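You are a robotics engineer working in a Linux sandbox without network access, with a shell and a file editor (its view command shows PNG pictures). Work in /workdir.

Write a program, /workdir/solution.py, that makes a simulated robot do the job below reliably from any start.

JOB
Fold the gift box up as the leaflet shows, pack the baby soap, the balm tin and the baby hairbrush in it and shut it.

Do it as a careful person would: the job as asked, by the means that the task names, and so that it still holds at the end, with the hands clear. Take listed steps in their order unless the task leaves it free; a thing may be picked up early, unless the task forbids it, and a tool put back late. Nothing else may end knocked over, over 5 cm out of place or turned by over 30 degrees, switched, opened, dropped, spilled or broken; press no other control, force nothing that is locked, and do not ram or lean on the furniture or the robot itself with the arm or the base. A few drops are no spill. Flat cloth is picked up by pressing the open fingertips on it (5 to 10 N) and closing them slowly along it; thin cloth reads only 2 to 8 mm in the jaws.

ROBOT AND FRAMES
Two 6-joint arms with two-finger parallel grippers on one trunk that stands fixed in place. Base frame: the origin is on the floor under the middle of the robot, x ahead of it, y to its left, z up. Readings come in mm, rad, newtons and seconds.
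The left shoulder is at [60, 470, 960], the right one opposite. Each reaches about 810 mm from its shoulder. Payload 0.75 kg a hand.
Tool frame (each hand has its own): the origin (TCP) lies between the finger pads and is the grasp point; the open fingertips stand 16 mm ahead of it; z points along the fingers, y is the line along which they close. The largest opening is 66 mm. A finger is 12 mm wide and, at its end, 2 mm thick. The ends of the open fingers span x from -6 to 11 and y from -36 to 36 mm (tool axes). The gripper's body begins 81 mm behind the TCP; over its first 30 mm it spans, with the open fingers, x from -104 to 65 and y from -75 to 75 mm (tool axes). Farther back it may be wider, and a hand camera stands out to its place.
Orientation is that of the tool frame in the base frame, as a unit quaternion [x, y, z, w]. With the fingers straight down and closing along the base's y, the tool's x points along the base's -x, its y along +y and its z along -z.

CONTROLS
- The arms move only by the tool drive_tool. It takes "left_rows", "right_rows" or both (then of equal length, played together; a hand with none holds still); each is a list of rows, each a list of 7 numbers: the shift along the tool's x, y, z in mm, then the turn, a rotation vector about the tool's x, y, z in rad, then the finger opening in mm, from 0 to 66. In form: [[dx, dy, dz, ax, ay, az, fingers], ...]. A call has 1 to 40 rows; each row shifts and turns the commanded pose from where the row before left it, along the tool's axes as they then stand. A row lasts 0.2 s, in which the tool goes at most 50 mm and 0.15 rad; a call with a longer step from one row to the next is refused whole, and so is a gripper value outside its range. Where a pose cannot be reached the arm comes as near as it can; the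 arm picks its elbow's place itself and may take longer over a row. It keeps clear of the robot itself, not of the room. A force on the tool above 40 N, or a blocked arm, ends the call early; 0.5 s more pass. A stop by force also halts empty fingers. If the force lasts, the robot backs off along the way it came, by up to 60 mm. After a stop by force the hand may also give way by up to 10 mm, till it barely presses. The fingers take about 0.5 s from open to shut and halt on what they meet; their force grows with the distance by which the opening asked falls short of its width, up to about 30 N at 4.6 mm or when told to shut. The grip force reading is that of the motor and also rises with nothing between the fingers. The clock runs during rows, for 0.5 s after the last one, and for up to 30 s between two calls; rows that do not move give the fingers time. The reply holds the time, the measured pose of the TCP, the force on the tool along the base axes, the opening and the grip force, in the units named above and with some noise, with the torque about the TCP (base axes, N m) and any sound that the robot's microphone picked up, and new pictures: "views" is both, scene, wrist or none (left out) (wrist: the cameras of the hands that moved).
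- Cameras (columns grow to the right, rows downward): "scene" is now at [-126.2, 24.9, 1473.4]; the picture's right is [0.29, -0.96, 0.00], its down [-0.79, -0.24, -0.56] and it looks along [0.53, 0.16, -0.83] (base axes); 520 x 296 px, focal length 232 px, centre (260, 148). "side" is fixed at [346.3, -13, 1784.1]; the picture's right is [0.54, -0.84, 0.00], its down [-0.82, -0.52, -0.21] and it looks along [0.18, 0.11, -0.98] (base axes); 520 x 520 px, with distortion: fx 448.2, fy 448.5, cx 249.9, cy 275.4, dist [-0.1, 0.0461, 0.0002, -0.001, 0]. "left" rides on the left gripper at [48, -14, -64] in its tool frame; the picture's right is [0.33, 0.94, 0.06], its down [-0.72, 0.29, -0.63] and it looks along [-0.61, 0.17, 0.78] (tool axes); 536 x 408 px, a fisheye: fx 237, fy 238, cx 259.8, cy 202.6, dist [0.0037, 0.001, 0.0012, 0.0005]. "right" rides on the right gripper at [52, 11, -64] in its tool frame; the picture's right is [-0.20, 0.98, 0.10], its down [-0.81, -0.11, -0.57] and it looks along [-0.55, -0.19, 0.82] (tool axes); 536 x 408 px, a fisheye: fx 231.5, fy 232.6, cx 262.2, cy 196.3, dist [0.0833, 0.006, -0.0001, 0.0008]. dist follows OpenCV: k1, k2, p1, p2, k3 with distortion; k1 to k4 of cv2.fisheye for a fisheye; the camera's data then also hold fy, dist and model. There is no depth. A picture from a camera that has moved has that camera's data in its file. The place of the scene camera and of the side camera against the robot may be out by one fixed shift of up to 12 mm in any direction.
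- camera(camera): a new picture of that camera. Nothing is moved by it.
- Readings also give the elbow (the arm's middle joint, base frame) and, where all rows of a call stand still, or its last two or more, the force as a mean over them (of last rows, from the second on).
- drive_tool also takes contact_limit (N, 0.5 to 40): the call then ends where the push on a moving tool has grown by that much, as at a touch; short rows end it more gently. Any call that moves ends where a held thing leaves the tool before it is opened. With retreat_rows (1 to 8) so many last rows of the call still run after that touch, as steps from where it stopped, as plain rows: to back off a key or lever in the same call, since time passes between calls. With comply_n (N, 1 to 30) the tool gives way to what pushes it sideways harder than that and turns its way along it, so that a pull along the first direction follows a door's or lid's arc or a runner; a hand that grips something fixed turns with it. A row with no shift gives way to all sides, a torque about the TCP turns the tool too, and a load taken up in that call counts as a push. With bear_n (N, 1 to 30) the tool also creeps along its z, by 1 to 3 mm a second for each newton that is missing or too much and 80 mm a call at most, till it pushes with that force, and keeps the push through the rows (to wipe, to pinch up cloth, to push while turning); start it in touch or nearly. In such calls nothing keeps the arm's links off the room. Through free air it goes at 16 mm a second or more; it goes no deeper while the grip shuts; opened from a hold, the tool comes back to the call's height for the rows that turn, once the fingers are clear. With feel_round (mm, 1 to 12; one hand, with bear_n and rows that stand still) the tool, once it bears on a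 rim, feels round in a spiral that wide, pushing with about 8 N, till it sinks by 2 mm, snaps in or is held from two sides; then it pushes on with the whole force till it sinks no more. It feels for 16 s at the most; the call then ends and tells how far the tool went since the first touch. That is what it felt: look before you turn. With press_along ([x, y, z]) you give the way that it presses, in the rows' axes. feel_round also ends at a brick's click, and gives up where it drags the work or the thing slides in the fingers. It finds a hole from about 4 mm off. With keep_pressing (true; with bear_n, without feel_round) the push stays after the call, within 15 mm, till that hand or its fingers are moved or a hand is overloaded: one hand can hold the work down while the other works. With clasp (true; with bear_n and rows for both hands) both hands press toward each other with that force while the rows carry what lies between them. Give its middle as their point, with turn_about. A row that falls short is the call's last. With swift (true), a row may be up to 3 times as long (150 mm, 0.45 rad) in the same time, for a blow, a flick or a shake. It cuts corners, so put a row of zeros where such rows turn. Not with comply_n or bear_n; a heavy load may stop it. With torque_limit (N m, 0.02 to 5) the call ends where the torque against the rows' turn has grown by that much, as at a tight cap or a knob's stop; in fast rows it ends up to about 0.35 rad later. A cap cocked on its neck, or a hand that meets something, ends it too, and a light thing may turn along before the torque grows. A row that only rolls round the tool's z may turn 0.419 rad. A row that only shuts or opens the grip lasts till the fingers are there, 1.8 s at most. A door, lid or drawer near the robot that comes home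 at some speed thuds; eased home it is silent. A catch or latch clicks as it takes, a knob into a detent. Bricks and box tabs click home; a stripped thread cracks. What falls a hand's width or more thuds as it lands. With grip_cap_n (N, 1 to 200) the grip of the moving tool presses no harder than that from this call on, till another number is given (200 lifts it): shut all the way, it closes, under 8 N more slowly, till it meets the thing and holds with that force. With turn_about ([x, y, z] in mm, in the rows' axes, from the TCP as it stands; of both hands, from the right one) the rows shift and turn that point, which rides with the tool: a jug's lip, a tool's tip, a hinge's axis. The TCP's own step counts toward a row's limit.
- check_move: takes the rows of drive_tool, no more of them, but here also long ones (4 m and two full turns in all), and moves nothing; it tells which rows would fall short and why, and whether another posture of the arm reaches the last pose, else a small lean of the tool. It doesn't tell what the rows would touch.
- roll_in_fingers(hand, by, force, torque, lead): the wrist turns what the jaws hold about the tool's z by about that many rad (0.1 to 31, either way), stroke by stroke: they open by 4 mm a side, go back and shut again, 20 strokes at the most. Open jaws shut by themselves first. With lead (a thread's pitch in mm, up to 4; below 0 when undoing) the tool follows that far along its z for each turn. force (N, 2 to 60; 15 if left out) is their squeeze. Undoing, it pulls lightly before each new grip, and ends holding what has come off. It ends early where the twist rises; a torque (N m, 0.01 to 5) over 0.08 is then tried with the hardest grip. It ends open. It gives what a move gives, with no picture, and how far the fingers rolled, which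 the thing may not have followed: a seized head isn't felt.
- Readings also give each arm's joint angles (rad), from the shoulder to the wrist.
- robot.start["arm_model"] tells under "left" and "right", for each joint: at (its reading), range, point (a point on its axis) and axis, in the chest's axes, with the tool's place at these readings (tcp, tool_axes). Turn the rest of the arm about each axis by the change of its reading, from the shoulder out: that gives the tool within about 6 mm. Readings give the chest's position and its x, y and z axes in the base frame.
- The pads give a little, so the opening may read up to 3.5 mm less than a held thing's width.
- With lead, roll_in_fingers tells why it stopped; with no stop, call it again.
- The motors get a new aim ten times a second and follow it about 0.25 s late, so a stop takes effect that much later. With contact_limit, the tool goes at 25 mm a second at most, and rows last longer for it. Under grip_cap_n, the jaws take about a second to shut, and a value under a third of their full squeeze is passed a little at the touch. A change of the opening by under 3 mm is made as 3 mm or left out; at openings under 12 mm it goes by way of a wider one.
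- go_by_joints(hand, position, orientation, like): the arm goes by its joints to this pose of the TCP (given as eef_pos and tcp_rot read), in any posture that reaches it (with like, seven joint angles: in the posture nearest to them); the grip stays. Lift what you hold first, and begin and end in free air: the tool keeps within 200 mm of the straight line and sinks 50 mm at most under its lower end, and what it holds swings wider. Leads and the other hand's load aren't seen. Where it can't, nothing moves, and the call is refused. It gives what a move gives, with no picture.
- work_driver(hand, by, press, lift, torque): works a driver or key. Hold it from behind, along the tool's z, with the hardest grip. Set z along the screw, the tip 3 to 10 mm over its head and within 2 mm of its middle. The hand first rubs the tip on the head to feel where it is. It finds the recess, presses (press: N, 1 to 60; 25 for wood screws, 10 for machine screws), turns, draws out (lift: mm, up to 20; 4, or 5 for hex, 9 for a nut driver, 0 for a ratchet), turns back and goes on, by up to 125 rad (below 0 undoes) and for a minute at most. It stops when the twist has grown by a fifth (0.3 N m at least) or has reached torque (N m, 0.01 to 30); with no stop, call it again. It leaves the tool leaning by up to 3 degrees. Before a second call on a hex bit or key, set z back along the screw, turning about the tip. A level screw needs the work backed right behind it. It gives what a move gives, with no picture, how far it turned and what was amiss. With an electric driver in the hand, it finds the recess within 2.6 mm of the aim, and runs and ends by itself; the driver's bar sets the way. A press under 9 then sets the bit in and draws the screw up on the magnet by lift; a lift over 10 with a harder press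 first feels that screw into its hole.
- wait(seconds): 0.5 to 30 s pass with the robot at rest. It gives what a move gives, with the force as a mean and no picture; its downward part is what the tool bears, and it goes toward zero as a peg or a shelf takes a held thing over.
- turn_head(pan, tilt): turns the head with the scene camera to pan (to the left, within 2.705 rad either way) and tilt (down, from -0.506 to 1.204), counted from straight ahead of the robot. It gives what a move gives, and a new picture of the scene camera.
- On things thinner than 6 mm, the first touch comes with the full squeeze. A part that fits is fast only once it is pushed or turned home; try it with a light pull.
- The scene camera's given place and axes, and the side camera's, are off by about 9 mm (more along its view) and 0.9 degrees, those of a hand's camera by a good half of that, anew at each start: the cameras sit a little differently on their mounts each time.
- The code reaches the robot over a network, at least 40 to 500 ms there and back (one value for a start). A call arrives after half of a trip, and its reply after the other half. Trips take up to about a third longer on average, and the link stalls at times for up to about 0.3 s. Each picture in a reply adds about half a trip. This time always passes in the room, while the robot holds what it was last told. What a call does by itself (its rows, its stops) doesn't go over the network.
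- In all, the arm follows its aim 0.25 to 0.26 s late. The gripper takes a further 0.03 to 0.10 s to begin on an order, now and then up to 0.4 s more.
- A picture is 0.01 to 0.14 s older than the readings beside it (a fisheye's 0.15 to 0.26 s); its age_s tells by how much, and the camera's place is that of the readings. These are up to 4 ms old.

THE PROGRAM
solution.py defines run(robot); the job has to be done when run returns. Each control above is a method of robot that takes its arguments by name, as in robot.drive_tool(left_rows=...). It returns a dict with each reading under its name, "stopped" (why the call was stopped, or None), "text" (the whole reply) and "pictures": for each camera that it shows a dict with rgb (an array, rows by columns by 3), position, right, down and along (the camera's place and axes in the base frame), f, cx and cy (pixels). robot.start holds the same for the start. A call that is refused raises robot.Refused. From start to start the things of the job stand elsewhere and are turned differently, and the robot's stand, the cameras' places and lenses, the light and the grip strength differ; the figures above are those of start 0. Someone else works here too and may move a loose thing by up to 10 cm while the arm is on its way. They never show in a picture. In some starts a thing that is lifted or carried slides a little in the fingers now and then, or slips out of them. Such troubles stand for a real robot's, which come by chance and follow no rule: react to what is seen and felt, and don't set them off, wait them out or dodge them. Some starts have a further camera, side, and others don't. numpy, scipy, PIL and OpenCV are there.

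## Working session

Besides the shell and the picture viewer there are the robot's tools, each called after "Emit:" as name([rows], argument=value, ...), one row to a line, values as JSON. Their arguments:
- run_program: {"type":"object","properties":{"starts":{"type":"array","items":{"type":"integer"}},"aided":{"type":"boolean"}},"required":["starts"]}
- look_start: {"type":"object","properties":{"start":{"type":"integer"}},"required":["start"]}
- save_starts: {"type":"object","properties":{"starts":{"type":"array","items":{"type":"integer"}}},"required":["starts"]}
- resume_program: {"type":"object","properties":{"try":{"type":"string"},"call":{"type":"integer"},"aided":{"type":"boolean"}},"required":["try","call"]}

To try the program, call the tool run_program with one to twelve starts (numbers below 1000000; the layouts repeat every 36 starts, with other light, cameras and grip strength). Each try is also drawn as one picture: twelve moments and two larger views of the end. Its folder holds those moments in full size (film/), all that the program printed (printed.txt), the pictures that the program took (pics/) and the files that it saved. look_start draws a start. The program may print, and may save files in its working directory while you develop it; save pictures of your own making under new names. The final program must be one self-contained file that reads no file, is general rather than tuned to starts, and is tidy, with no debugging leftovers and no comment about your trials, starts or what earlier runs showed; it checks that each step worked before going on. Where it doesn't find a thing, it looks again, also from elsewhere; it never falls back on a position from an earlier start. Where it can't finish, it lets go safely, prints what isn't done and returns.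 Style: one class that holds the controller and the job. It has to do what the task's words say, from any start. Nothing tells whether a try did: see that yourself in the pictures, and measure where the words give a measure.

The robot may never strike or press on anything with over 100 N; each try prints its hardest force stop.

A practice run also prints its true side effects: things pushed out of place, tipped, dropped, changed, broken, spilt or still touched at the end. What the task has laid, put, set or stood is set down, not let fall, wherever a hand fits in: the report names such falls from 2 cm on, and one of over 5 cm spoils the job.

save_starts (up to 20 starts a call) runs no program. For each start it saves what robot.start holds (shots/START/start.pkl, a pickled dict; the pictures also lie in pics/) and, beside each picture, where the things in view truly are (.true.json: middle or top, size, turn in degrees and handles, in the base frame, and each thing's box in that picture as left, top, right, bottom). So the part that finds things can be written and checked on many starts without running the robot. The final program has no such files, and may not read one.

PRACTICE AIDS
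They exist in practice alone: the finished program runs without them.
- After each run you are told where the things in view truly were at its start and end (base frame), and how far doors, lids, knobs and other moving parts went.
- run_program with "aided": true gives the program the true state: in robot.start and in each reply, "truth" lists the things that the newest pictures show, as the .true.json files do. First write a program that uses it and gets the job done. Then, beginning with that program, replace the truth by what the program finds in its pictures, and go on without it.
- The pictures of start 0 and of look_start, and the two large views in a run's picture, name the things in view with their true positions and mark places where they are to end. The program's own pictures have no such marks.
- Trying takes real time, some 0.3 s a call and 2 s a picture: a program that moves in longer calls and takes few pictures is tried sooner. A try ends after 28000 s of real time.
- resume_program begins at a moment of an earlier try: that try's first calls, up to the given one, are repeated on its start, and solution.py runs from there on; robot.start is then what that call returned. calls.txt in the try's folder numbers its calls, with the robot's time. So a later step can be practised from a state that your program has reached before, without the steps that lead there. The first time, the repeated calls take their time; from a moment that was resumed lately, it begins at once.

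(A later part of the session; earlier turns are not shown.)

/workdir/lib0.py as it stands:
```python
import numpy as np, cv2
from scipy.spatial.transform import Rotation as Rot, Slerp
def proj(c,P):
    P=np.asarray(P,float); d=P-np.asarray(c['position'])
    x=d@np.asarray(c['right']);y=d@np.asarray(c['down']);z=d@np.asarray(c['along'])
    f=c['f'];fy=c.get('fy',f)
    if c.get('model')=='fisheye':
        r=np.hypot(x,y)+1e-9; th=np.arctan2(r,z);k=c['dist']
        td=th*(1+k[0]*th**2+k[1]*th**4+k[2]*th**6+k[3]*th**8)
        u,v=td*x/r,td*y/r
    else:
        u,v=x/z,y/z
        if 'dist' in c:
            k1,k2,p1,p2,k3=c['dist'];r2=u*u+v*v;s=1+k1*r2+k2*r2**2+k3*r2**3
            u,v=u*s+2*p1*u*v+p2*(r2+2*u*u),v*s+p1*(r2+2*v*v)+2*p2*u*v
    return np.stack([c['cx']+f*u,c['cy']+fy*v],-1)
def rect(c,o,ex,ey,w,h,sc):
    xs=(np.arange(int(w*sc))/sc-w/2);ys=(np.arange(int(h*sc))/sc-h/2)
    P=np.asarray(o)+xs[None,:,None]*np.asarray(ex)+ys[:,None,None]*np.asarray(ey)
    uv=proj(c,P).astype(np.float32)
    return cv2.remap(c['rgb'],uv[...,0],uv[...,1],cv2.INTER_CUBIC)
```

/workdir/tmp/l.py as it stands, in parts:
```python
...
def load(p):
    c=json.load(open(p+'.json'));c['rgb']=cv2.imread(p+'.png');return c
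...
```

View /workdir/tmp/a.png

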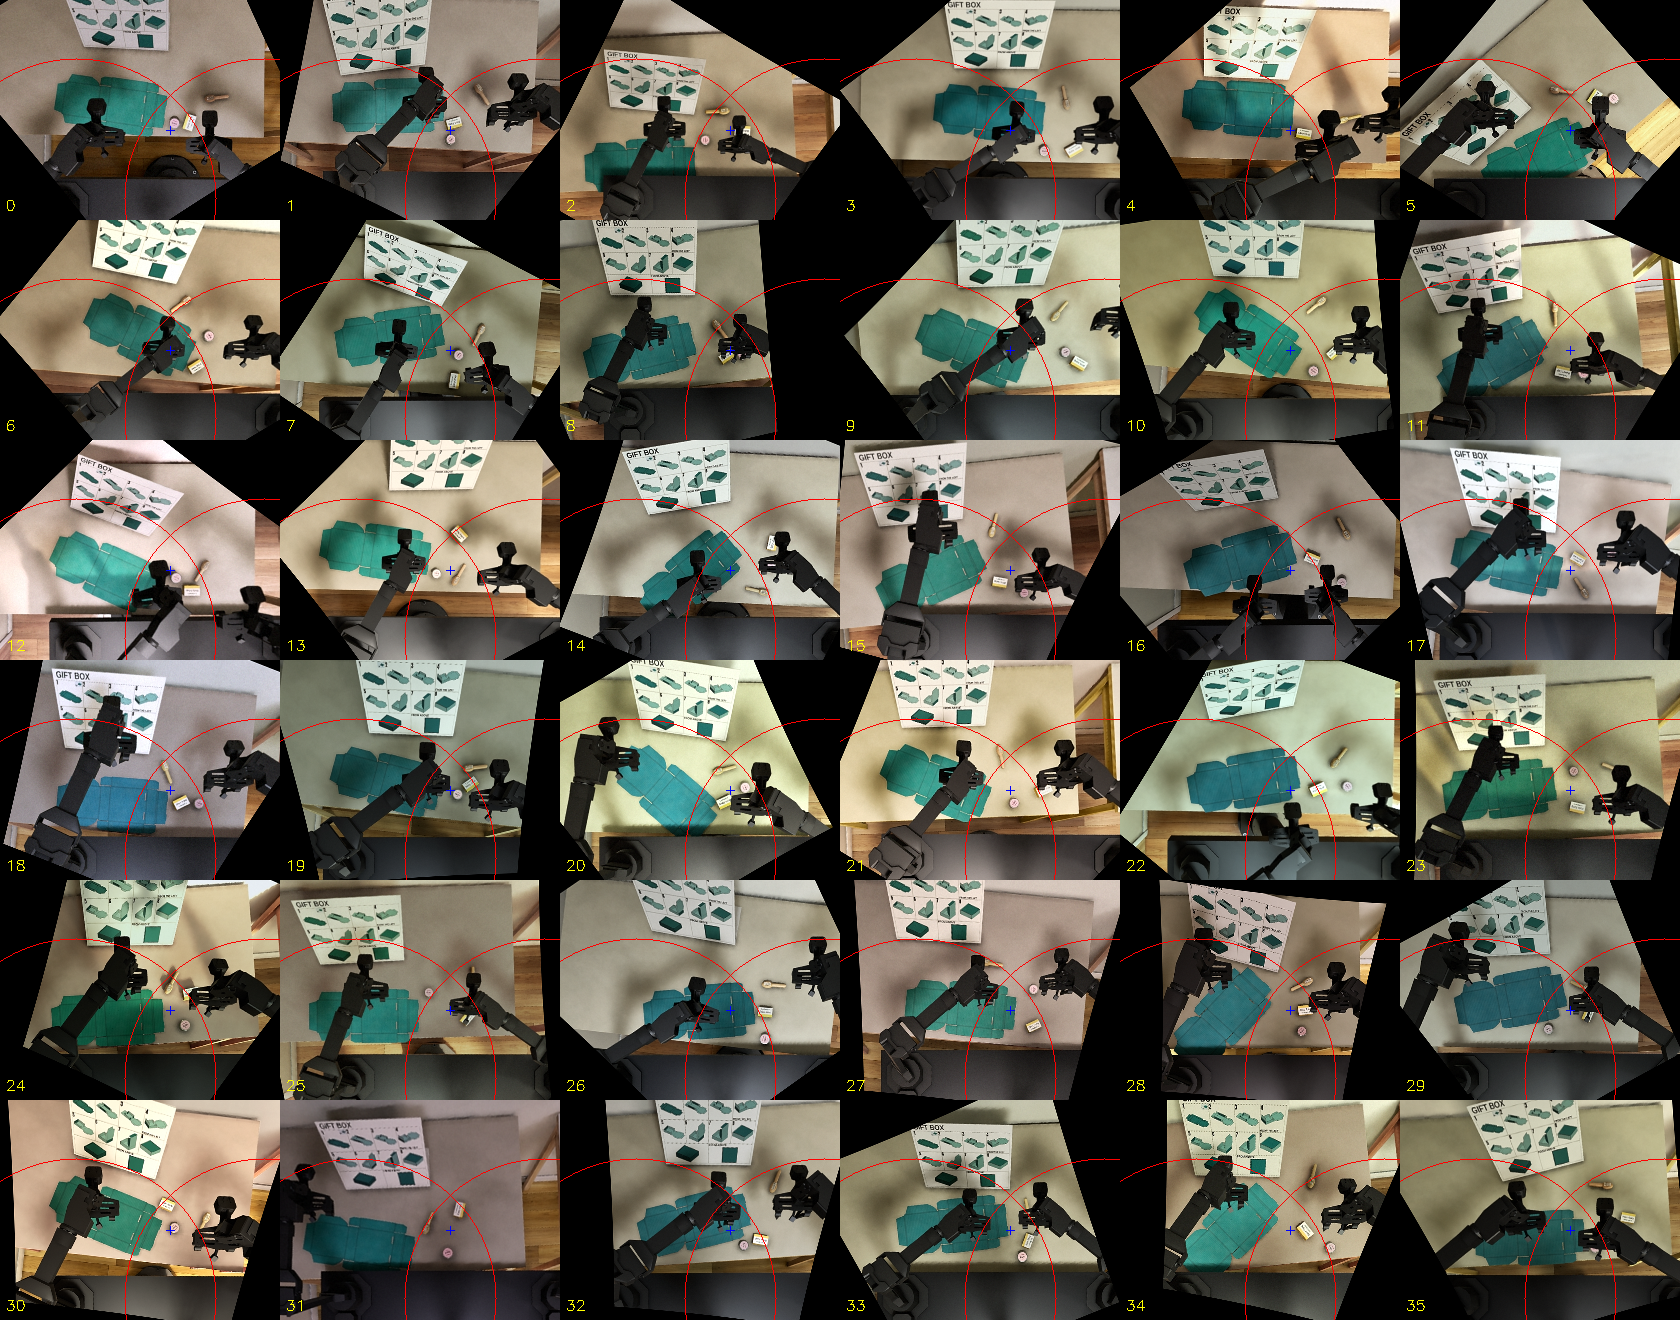

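```bash
cd /workdir; cat > dev.py <<'E'
import numpy as np, cv2, pickle
from scipy.spatial.transform import Rotation as Rot, Slerp
np.set_printoptions(precision=1,suppress=True,linewidth=200)
H=('left','right')
def unit(v): v=np.array(v,float); return v/np.linalg.norm(v)
def frame(z,x):
    z=unit(z);x=np.array(x,float);x=unit(x-z*(x@z))
    return np.c_[x,np.cross(z,x),z]
def rot(axis,deg): return Rot.from_rotvec(unit(axis)*np.radians(deg)).as_matrix()
def rv(R): return Rot.from_matrix(R).as_rotvec()
X,Y,Z=np.eye(3)
class Dev:
    def __init__(s,robot):
        s.robot=robot; s.r=robot.start; s.log=[]; s.truth={}; s.n=0
        s.cmd={h:[*s.meas(h),float(np.clip(s.r[h+'_grip_width'],0,66))] for h in H}
        s.note(s.r,'start')
    def meas(s,h): return np.array(s.r[h+'_eef_pos'],float),Rot.from_quat(s.r[h+'_tcp_rot']).as_matrix()
    def note(s,r,tag):
        if 'left_eef_pos' in r: s.r=r
        tr=r.get('truth') or []
        if isinstance(tr,dict): tr=tr.get('things',[])
        s.fresh={t['name']:t for t in tr}
        s.truth.update(s.fresh)
        s.log.append(dict(tag=tag,r=r,last=({k:v for k,v in s.r.items() if k!='pictures'}),cmd={h:[np.copy(x) for x in s.cmd[h]] for h in H}))
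        return r
    def save(s): pickle.dump(s.log,open('log.pkl','wb'))
    def call(s,name,**k):
        s.n+=1
        return s.note(getattr(s.robot,name)(**k),name)
    def move(s,left=None,right=None,v=40,w=0.14,still=0,**k):
        W={h:x for h,x in (('left',left),('right',right)) if x is not None}
        W={h:([x] if isinstance(x,tuple) else list(x)) for h,x in W.items()}
        m=max(map(len,W.values()))
        P={h:[tuple(s.cmd[h])] for h in W}
        for i in range(m):
            seg={};n=1
            for h in W:
                p0,R0,g0=P[h][-1]; t=tuple(W[h][min(i,len(W[h])-1)])+(None,None)
                p1=p0 if t[0] is None else np.array(t[0],float); R1=R0 if t[1] is None else t[1]; g=g0 if t[2] is None else t[2]
                a=rv(R0.T@R1); seg[h]=(p0,R0,p1,a,g)
                n=max(n,int(np.ceil(np.linalg.norm(p1-p0)/v)),int(np.ceil(np.linalg.norm(a)/w)))
            for h,(p0,R0,p1,a,g) in seg.items():
                P[h]+=[(p0+(p1-p0)*j/n,R0@Rot.from_rotvec(a*j/n).as_matrix(),g) for j in range(1,n+1)]
        for h in W: P[h]+=[P[h][-1]]*still
        N=len(P[h])-1; views=k.pop('views',None)
        for i in range(0,N,40):
            j=min(N,i+40)
            rows={h+'_rows':[[*map(float,a[1].T@(b[0]-a[0])),*map(float,rv(a[1].T@b[1])),float(b[2])] for a,b in zip(P[h][i:j],P[h][i+1:j+1])] for h in W}
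            if views and j==N: k['views']=views
            for h in W: s.cmd[h]=list(P[h][j])
            r=s.call('drive_tool',**rows,**k)
            if r['stopped']:
                print('  stopped:',r['stopped'])
                for h in W: s.cmd[h][:2]=s.meas(h)
                break
        return r
    def angles(s):
        return ' '.join(f"{n[9:].replace('left ','L').replace('right ','R').replace(' ','')}={t['now']:.0f}" for n,t in sorted(s.fresh.items()) if 'now' in t and abs(t['now'])>0.4)+(f" box={s.fresh['gift box']['centre']} {s.fresh['gift box']['yaw']} t{s.fresh['gift box']['tilt']}" if 'gift box' in s.fresh else '')
E
cat > e1.py <<'E'
def run(robot):
    d=Dev(robot)
    try:
        print(type(robot.start.get('truth')))
        D=frame(-Z,-X)
        # gripper seen from the other hand
        RL=frame([0,-1,0],-Z)@rot(Y,0)
        RL=frame([0.0,-0.8,-0.6],-Z)
        d.move(left=([400,170,1000],D),right=([400,-170,1000],D))
        d.move(left=([400,130,960],RL),right=([400,-50,950],D),still=2,views='both')
        d.move(right=(None,None,0),still=4); d.call('camera',camera='left')
        d.move(right=(None,rot(Z,90)@D,0),still=2); d.call('camera',camera='left')
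        d.move(right=(None,None,66),still=4); d.call('camera',camera='left')
        d.move(right=(None,rot(Z,-90)@D,66),still=2); d.call('camera',camera='left')
        d.move(right=(None,None,0),still=4); d.call('camera',camera='left')
        d.move(right=([300,-300,1000],D,66))
        for h,sg in (('left',1),('right',-1)):
            for p,yaw,tilt in [([380,250,900],0,0),([420,300,880],0,-25),([400,130,880],-30,-15),([350,60,860],-50,0),([380,150,830],-90,0),([350,80,800],-60,30),([400,100,820],-90,45),([330,100,820],0,20),([400,100,850],-140,0),([300,50,850],40,0)]:
                p=np.array(p,float); 
                if sg<0: p[1]=60-p[1]*0.7
                R=rot(Z,sg*yaw)@rot(Y,-tilt)@D
                d.move(**{h:(p,R,66)},still=2,views='wrist')
                q,Q=d.meas(h); print(h,p,q-p,np.degrees(rv(Q@R.T)),d.r[h+'_force'],d.r[h+'_joint angles'])
            d.move(**{h:([300,sg*350,1000],D,66)})
        d.call('camera',camera='scene');d.call('camera',camera='side')
        print(d.log[-1]['r'].keys())
    finally: d.save()
E
cat dev.py e1.py > solution.py
```

```text
(no output)
```

Emit:
run_program(starts=[26], aided=true)

```text
start 26: the program ran to its end; ended at 97 s after 37 calls; force stops 0; side effects: none; picture: runs/005_start26/film.png
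truly, at the start (base frame, mm): gift box middle [392.0, 60.0, 737.0], turned 5.0 degrees; baby soap middle [384.0, -190.0, 747.0], turned -95.0 degrees; gift box inside top [392.0, 62.0, 739.0], turned 5.0 degrees; balm tin middle [253.0, -188.0, 747.0], turned -15.0 degrees; baby hairbrush middle [520.0, -233.0, 746.0], turned 85.0 degrees; gift box left side middle [281.0, 51.0, 737.0], turned to 0.0 degrees (shut 90.0, open 0.0); gift box front wall middle [402.0, -56.0, 737.0], turned to -0.0 degrees (shut 90.0, open 0.0); gift box left front ear middle [291.0, -66.0, 737.0], turned to -0.0 degrees (shut 90.0, open 0.0); gift box back wall middle [383.0, 176.0, 737.0], turned to -0.0 degrees (shut 90.0, open 0.0); gift box left back ear middle [272.0, 167.0, 737.0], turned to 0.0 degrees (shut 90.0, open 0.0); gift box wall top middle [404.0, -83.0, 737.0], turned to -0.0 degrees (shut 90.0, open 0.0); gift box right side middle [503.0, 69.0, 737.0], turned to 0.0 degrees (shut 90.0, open 0.0); gift box inner wall middle [406.0, -111.0, 737.0], turned to 0.0 degrees (shut 90.0, open 0.0); gift box right front ear middle [513.0, -48.0, 737.0], turned to -0.0 degrees (shut 90.0, open 0.0); gift box right back ear middle [493.0, 185.0, 737.0], turned to 0.0 degrees (shut 90.0, open 0.0); gift box lid middle [374.0, 287.0, 737.0], turned to 0.0 degrees (shut 90.0, open 0.0)
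truly, at the end (base frame, mm): gift box middle [392.0, 60.0, 737.0], turned 5.0 degrees; baby soap middle [384.0, -190.0, 747.0], turned -95.0 degrees; gift box inside top [392.0, 62.0, 739.0], turned 5.0 degrees; balm tin middle [253.0, -188.0, 747.0], turned -15.0 degrees; baby hairbrush middle [520.0, -233.0, 746.0], turned 85.0 degrees; gift box left lid wing middle [273.0, 282.0, 737.0], turned to 0.0 degrees (shut 90.0, open 0.0); gift box lid flap middle [365.0, 393.0, 737.0], turned to 0.0 degrees (shut 90.0, open 0.0); gift box lid middle [374.0, 287.0, 737.0], turned to 0.0 degrees (shut 90.0, open 0.0); gift box right lid wing middle [474.0, 298.0, 737.0], turned to 0.0 degrees (shut 90.0, open 0.0); gift box left back ear middle [272.0, 167.0, 737.0], turned to 0.0 degrees (shut 90.0, open 0.0); gift box back wall middle [383.0, 176.0, 737.0], turned to -0.0 degrees (shut 90.0, open 0.0); gift box right back ear middle [493.0, 185.0, 737.0], turned to 0.0 degrees (shut 90.0, open 0.0); gift box inner wall middle [406.0, -111.0, 737.0], turned to 0.0 degrees (shut 90.0, open 0.0); gift box left side middle [281.0, 51.0, 737.0], turned to 0.0 degrees (shut 90.0, open 0.0); gift box left front ear middle [291.0, -66.0, 737.0], turned to -0.0 degrees (shut 90.0, open 0.0); gift box wall top middle [404.0, -83.0, 737.0], turned to -0.0 degrees (shut 90.0, open 0.0)
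truly, parts that move: gift box left side turns from 90 (shut) to 0 (open) degrees: 0 at the start, 0 to 0 on the way, 0 at the end; gift box front wall turns from 90 (shut) to 0 (open) degrees: -0 at the start, -0 to -0 on the way, -0 at the end; gift box left front ear turns from 90 (shut) to 0 (open) degrees: -0 at the start, -0 to -0 on the way, -0 at the end; gift box back wall turns from 90 (shut) to 0 (open) degrees: -0 at the start, -0 to -0 on the way, -0 at the end; gift box left back ear turns from 90 (shut) to 0 (open) degrees: 0 at the start, 0 to 0 on the way, 0 at the end; gift box wall top turns from 90 (shut) to 0 (open) degrees: -0 at the start, -0 to -0 on the way, -0 at the end; gift box right side turns from 90 (shut) to 0 (open) degrees: 0 at the start, 0 to 0 on the way, 0 at the end; gift box inner wall turns from 90 (shut) to 0 (open) degrees: 0 at the start, 0 to 0 on the way, 0 at the end
-0.5  0.8] [-0.6 -0.1 -0.1] [-1.5, 1.4, 0.0] [0.602, 0.209, 0.0, 1.85, 0.009, 1.077, 0.593]
left [420. 300. 880.] [-1.7 -0.9  0.4] [-0.6 -0.2  0.3] [-3.1, 0.9, -0.3] [0.365, 0.525, 0.0, 1.487, 0.162, 1.536, 0.328]
left [400. 130. 880.] [-0.8 -1.5  3.6] [-0.5  0.1 -0.1] [-3.1, 2.3, 0.2] [0.761, 0.703, 0.0, 1.115, 0.07, 1.573, 0.225]
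left [350.  60. 860.] [-1.1 -0.5 -8.6] [0.5 0.8 0.3] [4.0, -3.5, -1.0] [0.955, 0.644, 0.0, 1.314, 0.007, 1.201, 0.086]
left [380. 150. 830.] [-2.  -2.9 -5.6] [ 0.2  0.7 -0.1] [1.7, -2.3, -1.4] [0.791, 0.536, 0.0, 1.613, 0.005, 1.007, -0.784]
left [350.  80. 800.] [ 1.1 -1.8  0.8] [-0.2  0.   0. ] [1.0, -1.2, -1.4] [0.901, 0.478, 0.0, 1.943, 0.358, 0.213, -0.475]
left [400. 100. 820.] [-1.1 -0.5  3. ] [-0.3 -0.2  0.3] [-3.1, 0.4, 1.3] [0.595, 0.543, 0.0, 1.862, 1.285, 0.654, -2.014]
left [330. 100. 820.] [1.5 0.7 3.4] [-0.3 -0.3  0.2] [-0.6, 2.0, -0.3] [1.068, 0.468, 0.0, 1.789, -0.456, 0.759, 1.386]
left [400. 100. 850.] [-3.  -0.6  3.5] [-0.3  0.   0.3] [-2.9, 2.0, 0.9] [0.831, 0.623, 0.0, 1.344, 0.003, 1.171, -1.607]
left [300.  50. 850.] [ 1.1  1.7 -6.7] [0.8 0.3 0.4] [2.6, -2.6, -1.4] [1.049, 0.592, 0.0, 1.436, -0.002, 1.127, 1.752]
right [ 380. -115.  900.] [ 0.1 -4.6 -1.1] [-0.3 -0.3  0. ] [-2.4, -1.6, -1.4] [0.833, 0.482, 0.0, 1.428, -0.007, 1.232, 0.834]
right [ 420. -150.  880.] [ 1.2 -3.3  1.6] [-0.2 -0.7  0. ] [-3.4, -3.0, -0.5] [0.621, 0.778, 0.0, 1.023, 0.243, 1.691, 0.607]
right [400. -31. 880.] [  1.  -17.   -2.7] [-1.2  1.5 -3.8] [-1.3, -0.2, 0.8] [0.852, 1.176, 0.0, 0.232, 0.119, 2.004, 0.431]
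right [350.  18. 860.] [  3.8 -15.  -12.3] [-1.9  1.5 -3.7] [3.4, 5.4, -0.6] [1.012, 0.888, 0.0, 0.869, 0.007, 1.426, 0.202]
right [380. -45. 830.] [  1.3 -17.9  -9.9] [-1.5  1.3 -4.1] [2.6, 4.1, -1.0] [0.901, 0.757, 0.0, 1.215, 0.005, 1.204, -0.6]
right [350.   4. 800.] [  3.2 -16.5  -9.5] [-1.8  1.3 -3.6] [2.5, 3.3, -0.7] [1.002, 0.635, 0.0, 1.66, -0.012, 0.361, 0.03]
right [400. -10. 820.] [  3.1 -20.6  -0.3] [-1.2  0.9 -4.2] [-1.8, -2.0, 0.4] [0.731, 0.644, 0.0, 1.66, 1.166, 0.56, -1.703]
right [330. -10. 820.] [  3.6 -14.8   1.2] [-0.9  0.8 -3.5] [-1.1, -3.0, -0.1] [1.14, 0.682, 0.0, 1.393, -0.384, 0.99, 1.398]
right [400. -10. 850.] [  3.8 -17.6   0.4] [-0.7  0.7 -3.8] [-3.6, -5.1, -0.6] [0.909, 0.88, 0.0, 0.878, 0.003, 1.405, -1.47]
right [300.  25. 850.] [  8.4 -13.5 -10.7] [-1.8  1.  -4. ] [2.5, 4.7, -1.1] [1.094, 0.822, 0.0, 1.023, 0.003, 1.332, 1.861]
dict_keys(['stopped', 'text', 'taken', 'truth', 'pictures'])
```

```bash
cd /workdir; ls runs/005_start26; python3 -c "
import pickle,cv2,numpy as np
L=pickle.load(open('runs/005_start26/log.pkl','rb'))
std=('clock','left_','right_','chest','head')
for i,e in enumerate(L):
    x=[l for l in e['r']['text'].split('\n') if not l.startswith(std) and 'joints allow' not in l]
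    print(i,e['tag'],list(e['r'].get('pictures',{})),x, e['r'].get('taken'))
print(L[-3]['r'].keys())
I=[e['r']['pictures']['left']['rgb'][::-1,::-1,::-1] for e in L[1:] if 'left' in e['r'].get('pictures',{})][:6]
cv2.imwrite('tmp/a.png',np.vstack([np.hstack(I[i*3:i*3+3]) for i in range(2)]))
" | cut -c1-400 | tail -22
```

```text
calls.txt
film
film.png
log.pkl
pics
printed.txt
solution.py
17 drive_tool ['left'] [] None
18 drive_tool ['left'] [] None
19 drive_tool ['left'] [] None
20 drive_tool ['left'] [] None
21 drive_tool ['left'] [] None
22 drive_tool ['left'] [] None
23 drive_tool ['left'] [] None
24 drive_tool [] [] None
25 drive_tool ['right'] [] None
26 drive_tool ['right'] [] None
27 drive_tool ['right'] ['right hand out of reach, approached as far as the arm can: row 4 (row 4: joint 2 at its end (1 is at the shoulder); short by 16.0 mm and 0.07 rad)'] None
28 drive_tool ['right'] [] None
29 drive_tool ['right'] [] None
30 drive_tool ['right'] [] None
31 drive_tool ['right'] [] None
32 drive_tool ['right'] [] None
33 drive_tool ['right'] [] None
34 drive_tool ['right'] [] None
35 drive_tool [] [] None
36 camera ['scene'] ['taken'] 
37 camera ['side'] ['taken'] 
dict_keys(['stopped', 'text', 'clock', 'left_eef_pos', 'left_tcp_rot', 'left_force', 'left_wrist_torque', 'left_grip_width', 'left_gripper_force', 'left_joint angles', 'left_elbow', 'right_eef_pos', 'right_tcp_rot', 'right_force', 'right_wrist_torque', 'right_grip_width', 'right_gripper_force', 'right_joint angles', 'right_elbow', "right joints allow a turn about the tool's z of", 'chest position'
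```

View /workdir/tmp/a.png

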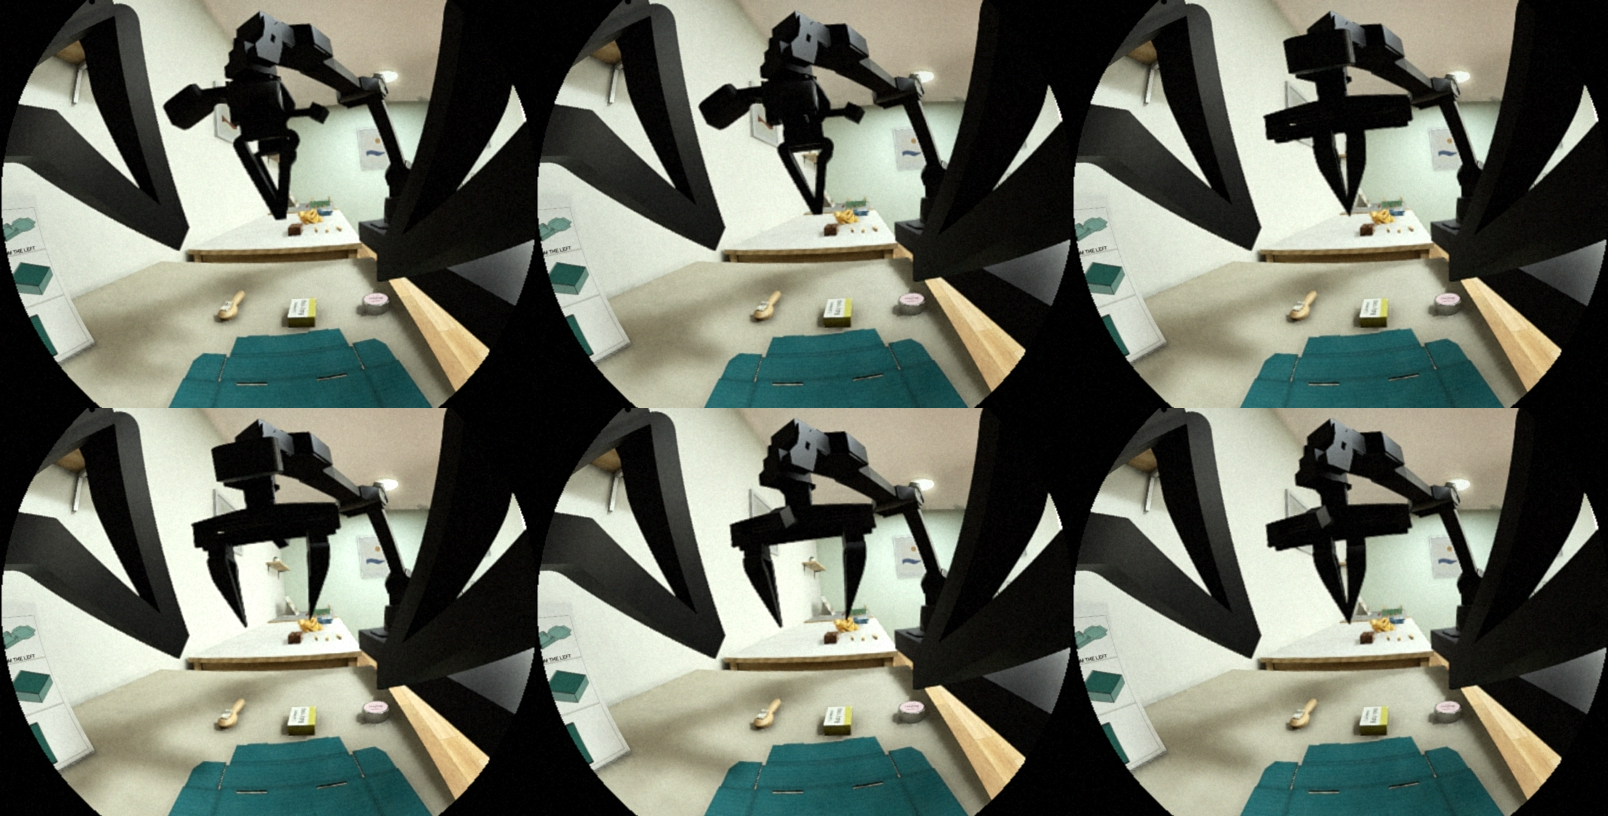

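```bash
cd /workdir; cat > tmp/g.py <<'E'
import sys;sys.path.insert(0,'.')
from lib0 import *
import pickle
L=pickle.load(open('runs/005_start26/log.pkl','rb'))
E=[e for e in L[1:] if 'left' in e['r'].get('pictures',{})][:6]
I=[]
for e,ax in ((E[1],0),(E[2],1),(E[4],1)):
    p=np.array(e['last']['right_eef_pos']);R=Rot.from_quat(e['last']['right_tcp_rot']).as_matrix()
    sc=2.2
    im=rect(e['r']['pictures']['left'],p-R[:,2]*100,R[:,ax],R[:,2],240,280,sc)[:,:,::-1]
    im=(255*(im/255.)**0.55).astype(np.uint8).copy()
    for a in range(-120,121,20):
        cv2.line(im,(int((a+120)*sc),0),(int((a+120)*sc),2000),(0,0,255) if a==0 else (255,150,0),1)
        cv2.putText(im,str(a),(int((a+120)*sc),10),0,0.35,(0,0,255))
    for a in range(-240,41,20):
        cv2.line(im,(0,int((a+240)*sc)),(2000,int((a+240)*sc)),(0,0,255) if a==0 else (255,150,0),1)
        cv2.putText(im,str(a),(0,int((a+240)*sc)),0,0.35,(0,0,255))
    I.append(im)
cv2.imwrite('tmp/a.png',np.hstack(I))
I=[e['r']['pictures'][h]['rgb'][:,:,::-1] for e in L[14:] for h in ('left','right') if h in e['r'].get('pictures',{})]
cv2.imwrite('tmp/b.png',cv2.resize(np.vstack([np.hstack(I[i*5:i*5+5]) for i in range(4)]),None,fx=0.62,fy=0.62,interpolation=cv2.INTER_AREA))
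E
python3 tmp/g.py
```

```text
(no output)
```

View /workdir/tmp/a.png

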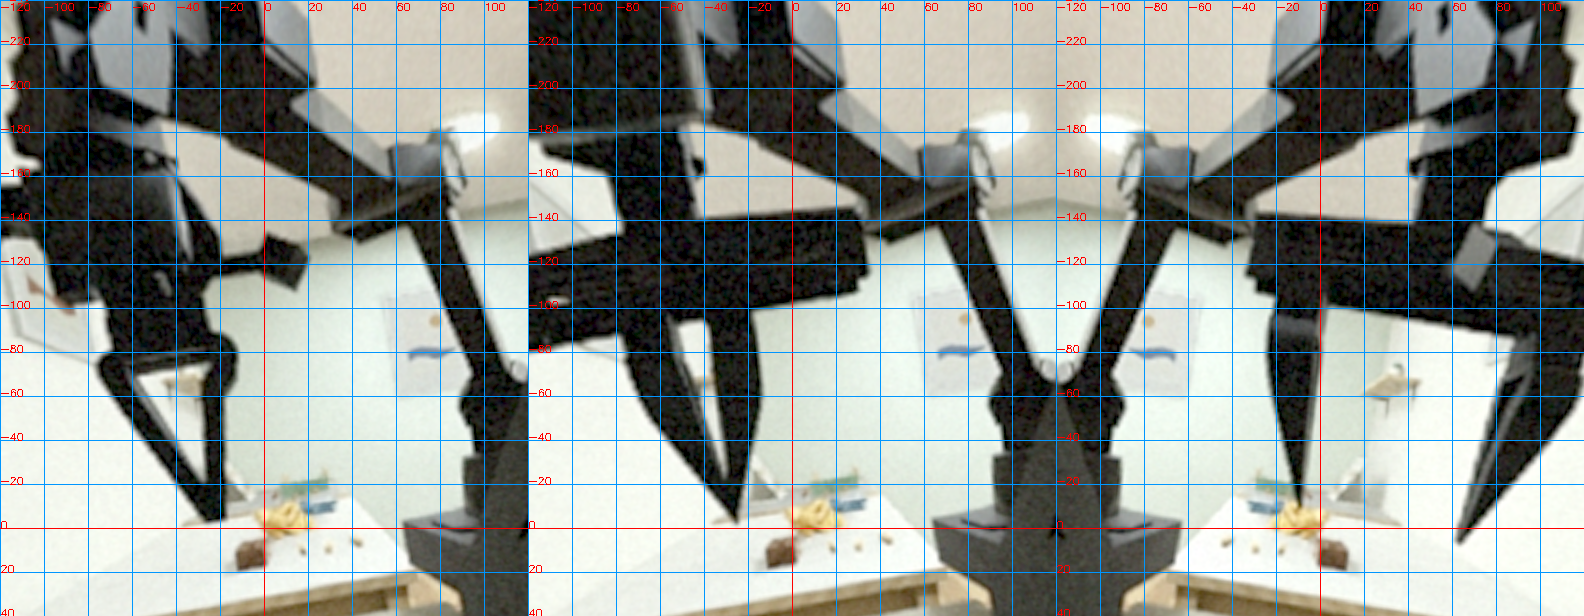

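View /workdir/tmp/b.png

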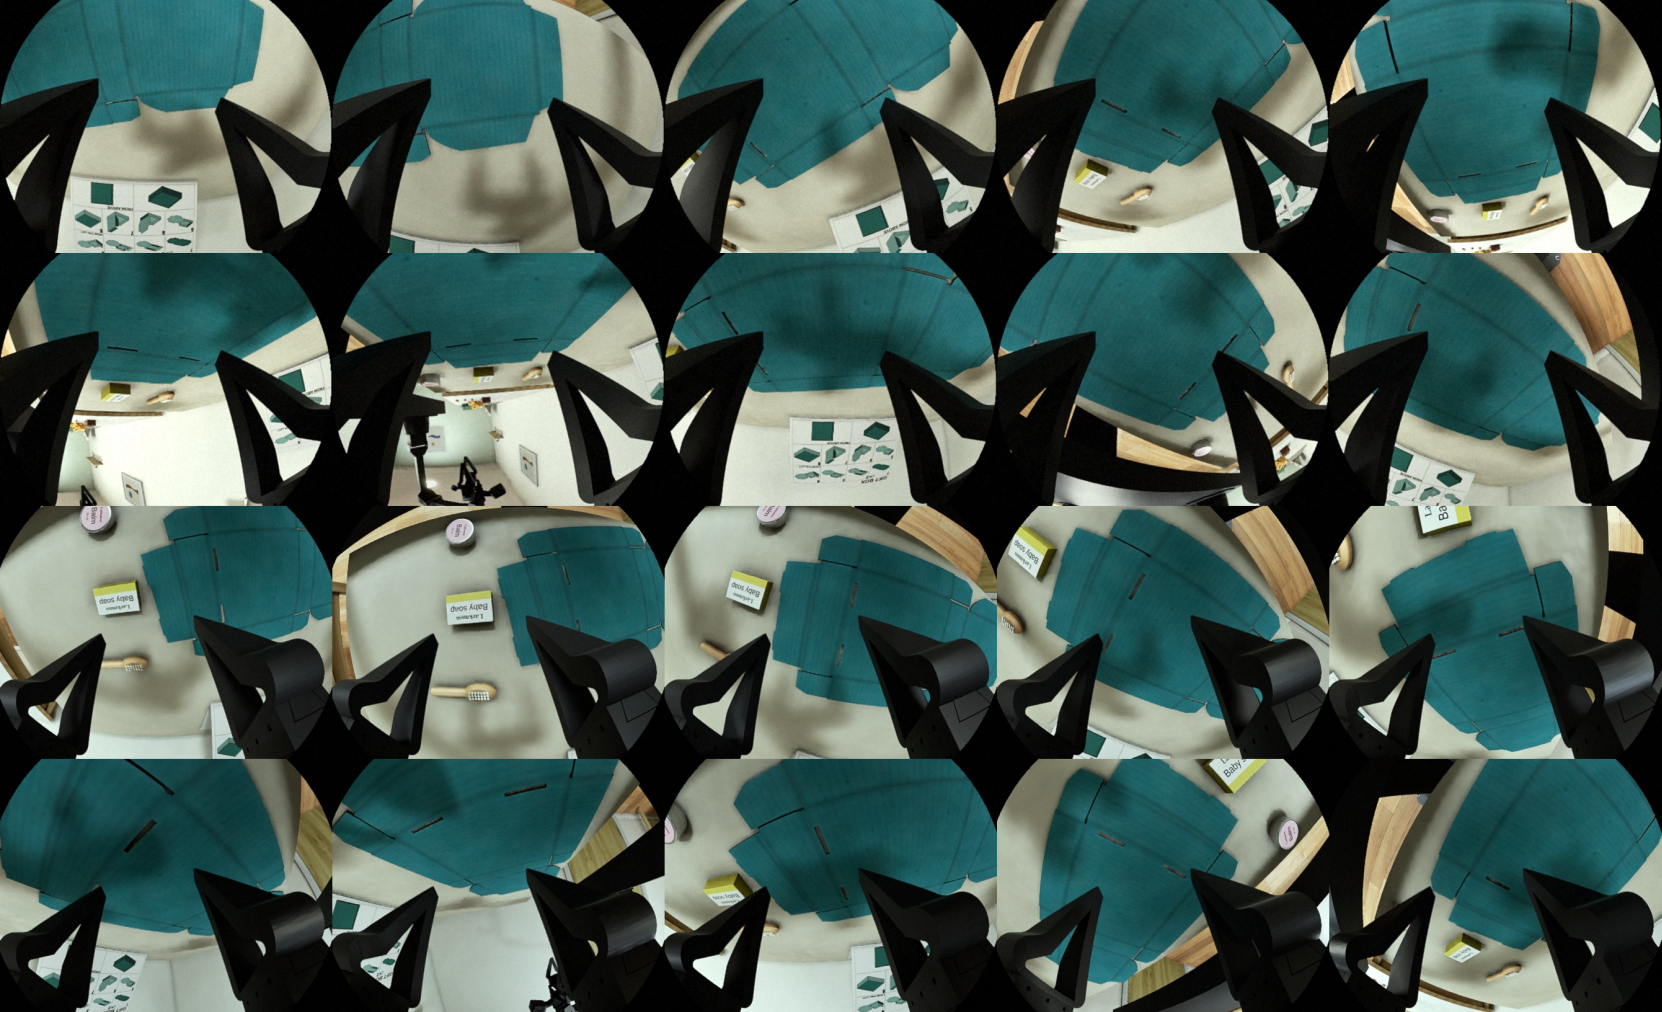

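```bash
cd /workdir; cat > tmp/o.py <<'E'
import sys;sys.path.insert(0,'.')
from lib0 import *
import pickle
from scipy.optimize import least_squares
from scipy.ndimage import map_coordinates
np.set_printoptions(precision=1,suppress=True,linewidth=200)
L=pickle.load(open('runs/005_start26/log.pkl','rb'))
E=[(h,e) for e in L[14:] for h in ('left','right') if h in e['r'].get('pictures',{})]
half=[(84,-195),(86,-147),(126,-147),(135.5,-133),(135.5,130),(126,143),(84,143),(100,150),(114,175),(120,205),(120,285),(108,310),(82,313),(74,353)]
poly=np.array(half+[(-x,y) for x,y in half[::-1]],float)
pts=[];nr=[]
for a,b in zip(poly,np.roll(poly,-1,0)):
    l=np.linalg.norm(b-a);n=int(l/4)
    for t in (np.arange(n)+.5)/n: pts.append([*(a+(b-a)*t),0]);nr.append([(b-a)[1]/l,-(b-a)[0]/l,0])
pts=np.array(pts);nr=np.array(nr)
B=Rot.from_euler('z',4.62,degrees=True).as_matrix();b=np.array([392.3,60.4,737.4])
P=pts@B.T+b;N=nr@B.T
def mod(c,x):
    R=Rot.from_rotvec(np.radians(x[3:])).as_matrix();c=dict(c)
    c['position']=c['position']+x[:3]
    for k in('right','down','along'):c[k]=R@c[k]
    return c
out=[]
for h,e in E:
    c=e['r']['pictures'][h];im=cv2.GaussianBlur(c['rgb'].astype(np.float32),(0,0),0.7)
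    g=(im[...,1]-im[...,0])/(im[...,1]+im[...,0]+20)
    green=g>0.2; light=(im[...,0]>60)&~green
    x=np.zeros(6)
    for rng in (40,25,15,8,5,4):
        cc=mod(c,x);u=proj(cc,P);n=proj(cc,P+np.cross(N,[0,0,1.]))-u;n=np.c_[-n[:,1],n[:,0]];n/=np.linalg.norm(n,axis=1)[:,None]
        n*=np.sign(((proj(cc,P+N)-u)*n).sum(1))[:,None]
        t=np.arange(-rng-3,rng+3.01,.5);S=u[:,None]+t[None,:,None]*n[:,None]
        f=lambda a:map_coordinates(a.astype(np.float32),[S[...,1],S[...,0]],order=1)
        G=f(green);Li=f(light);Rr=f(im[...,0])
        sc=(G[:,:-12]>.5)*(Li[:,12:]>.5)*(Rr[:,7:-5]-Rr[:,5:-7])
        k=sc.argmax(1);ok=sc.max(1)>10;q=u+t[k+6][:,None]*n
        r=least_squares(lambda x:np.r_[((proj(mod(c,x),P[ok])-q[ok])*n[ok]).sum(1),x[:3]/10,x[3:]/4],x,loss='cauchy',f_scale=rng/5);x=r.x
    tcp=np.array(e['last'][h+'_eef_pos']);R=Rot.from_rotvec(np.radians(x[3:])).as_matrix()
    Q=Rot.from_quat(e['last'][h+'_tcp_rot']).as_matrix()
    print(h,ok.sum(),x,'tcp',c['position']+x[:3]+R@(tcp-c['position'])-tcp,'rot in tool',Q.T@x[3:],np.median(abs(r.fun)).round(2))
    out.append(mod(c,x))
pickle.dump(out,open('tmp/cams.pkl','wb'))
sc=2.7
acc=0;W=0
for c in out:
    im=rect(c,b+B@[0,80,1.5],B[:,1],B[:,0],590,300,sc).astype(float)
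    c2=dict(c);m=cv2.erode((cv2.blur(c['rgb'],(5,5))[...,1]>45).astype(np.uint8),np.ones((9,9)));m[:3]=0;m[-3:]=0;m[:,:3]=0;m[:,-3:]=0;c2['rgb']=m.astype(np.float32)
    w=rect(c2,b+B@[0,80,1.5],B[:,1],B[:,0],590,300,sc).clip(0,1)
    yy,xx=np.mgrid[:w.shape[0],:w.shape[1]];cp=B.T@(c['position']-b)
    d=np.sqrt((xx/sc-215-cp[1])**2+(yy/sc-150-cp[0])**2+cp[2]**2);w=w*(cp[2]/d**2*200)**8
    acc=acc+im*w[...,None];W=W+w
im=(acc/(W[...,None]+1e-12)).clip(0,255).astype(np.uint8)[:,:,::-1].copy()
for a in range(-200,380,20):
    cv2.putText(im,str(a),(int((a+215)*sc)-10,10),0,0.35,(0,0,255))
    for bb in range(-140,141,20): cv2.circle(im,(int((a+215)*sc),int((bb+150)*sc)),1,(0,0,255),-1)
for bb in range(-140,141,20): cv2.putText(im,str(bb),(0,int((bb+150)*sc)),0,0.35,(0,0,255))
cv2.imwrite('tmp/a.png',im)
E
python3 tmp/o.py
```

```text
left 125 [  11.5 -134.9  -78.9   25.9  -11.5   10.3] tcp [  16.6 -101.4  -54.3] rot in tool [-25.9 -11.5 -10.1] 0.99
left 131 [ -7.3   4.1 -23.1  -1.5  -5.7  -9.7] tcp [  2.4  -1.4 -21.4] rot in tool [-2.7 -5.6  9.5] 0.43
left 208 [  9.3  -5.6 -22.4  -2.   -3.3  -9.6] tcp [ 12.6 -14.  -20.2] rot in tool [-2.4 -3.8  9.3] 0.47
left 168 [  7.7 -10.6 -16.4  -1.4  -4.7 -11.3] tcp [  7.  -20.2 -12.3] rot in tool [-2.9 -4.1 11.3] 0.61
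left 139 [ 43.    1.2 -17.1  -2.8   5.2  -0.4] tcp [ 36.9  -2.1 -15.7] rot in tool [ 5.2 -2.9  0.4] 1.71
left 141 [  6.4  -9.4  -6.7   0.1  -8.6 -11.9] tcp [ -1.7 -18.8   0.1] rot in tool [-0.5 -4.2 14. ] 0.43
left 150 [ -1.4  -7.6 -10.    3.3  -9.4  -8.1] tcp [-10.5  -8.5 -12.6] rot in tool [-0.9  3.2 12.4] 0.45
left 146 [-64.2 -55.2 -60.6   6.3 -15.8  -4.1] tcp [-53.6 -56.6 -39. ] rot in tool [ -4.4 -15.8   6. ] 0.57
left 160 [-11.8 -17.3 -14.2  -1.2  -5.5 -10.6] tcp [-13.1 -13.8 -15.9] rot in tool [-4.4  3.4 10.6] 0.5
left 227 [ -8.2  -2.8 -17.9  -0.8  -5.4 -10.8] tcp [  5.2  -9.8 -15.4] rot in tool [ 4.2 -3.7 10.7] 0.72
right 168 [-7.1  1.6  9.3 -2.7  1.1 -0.1] tcp [-8.4 -1.6  9.5] rot in tool [2.7 1.1 0. ] 0.48
right 179 [ 0.4  0.5 16.2 -1.8  1.9  0.5] tcp [-2.1 -1.9 16.3] rot in tool [1.8 1.9 0.3] 0.47
right 241 [ 1.5 -1.3  8.  -3.5  3.3  0.3] tcp [-3.  -6.   6.7] rot in tool [1.7 4.5 0.2] 0.49
right 263 [ 2.5 -3.7  7.9 -2.6  1.7  0.2] tcp [ 0.3 -6.7  5.6] rot in tool [ 0.5  3.1 -0.2] 0.61
right 278 [ 6.4 -5.4 12.4 -2.4  2.5  0.4] tcp [ 3.  -8.1  9.6] rot in tool [-2.3  2.6 -0.4] 0.51
right 210 [ 3.8 -9.1  3.8 -2.2  1.9  0.1] tcp [  2.4 -10.4  -0.1] rot in tool [-0.4  2.9  0.1] 0.49
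right 272 [ 5.2 -5.   1.8  0.2  1.5  1.5] tcp [ 2.6 -4.3  1.4] rot in tool [-2.2 -0.1 -0. ] 0.5
right 166 [-1.2 -2.4  3.3 -2.5  1.2 -0.8] tcp [-2.6 -5.4  3. ] rot in tool [ 2.7  1.1 -0.1] 0.58
right 292 [ 2.7 -4.6  7.3 -1.8  0.5  0.2] tcp [ 1.9 -6.8  6. ] rot in tool [-1.6  0.9 -0.2] 0.8
right 156 [ 3.5  5.   6.5 -2.1  2.4 -0.4] tcp [0.3 2.5 7.7] rot in tool [3.2 0.3 0.3] 0.53
```

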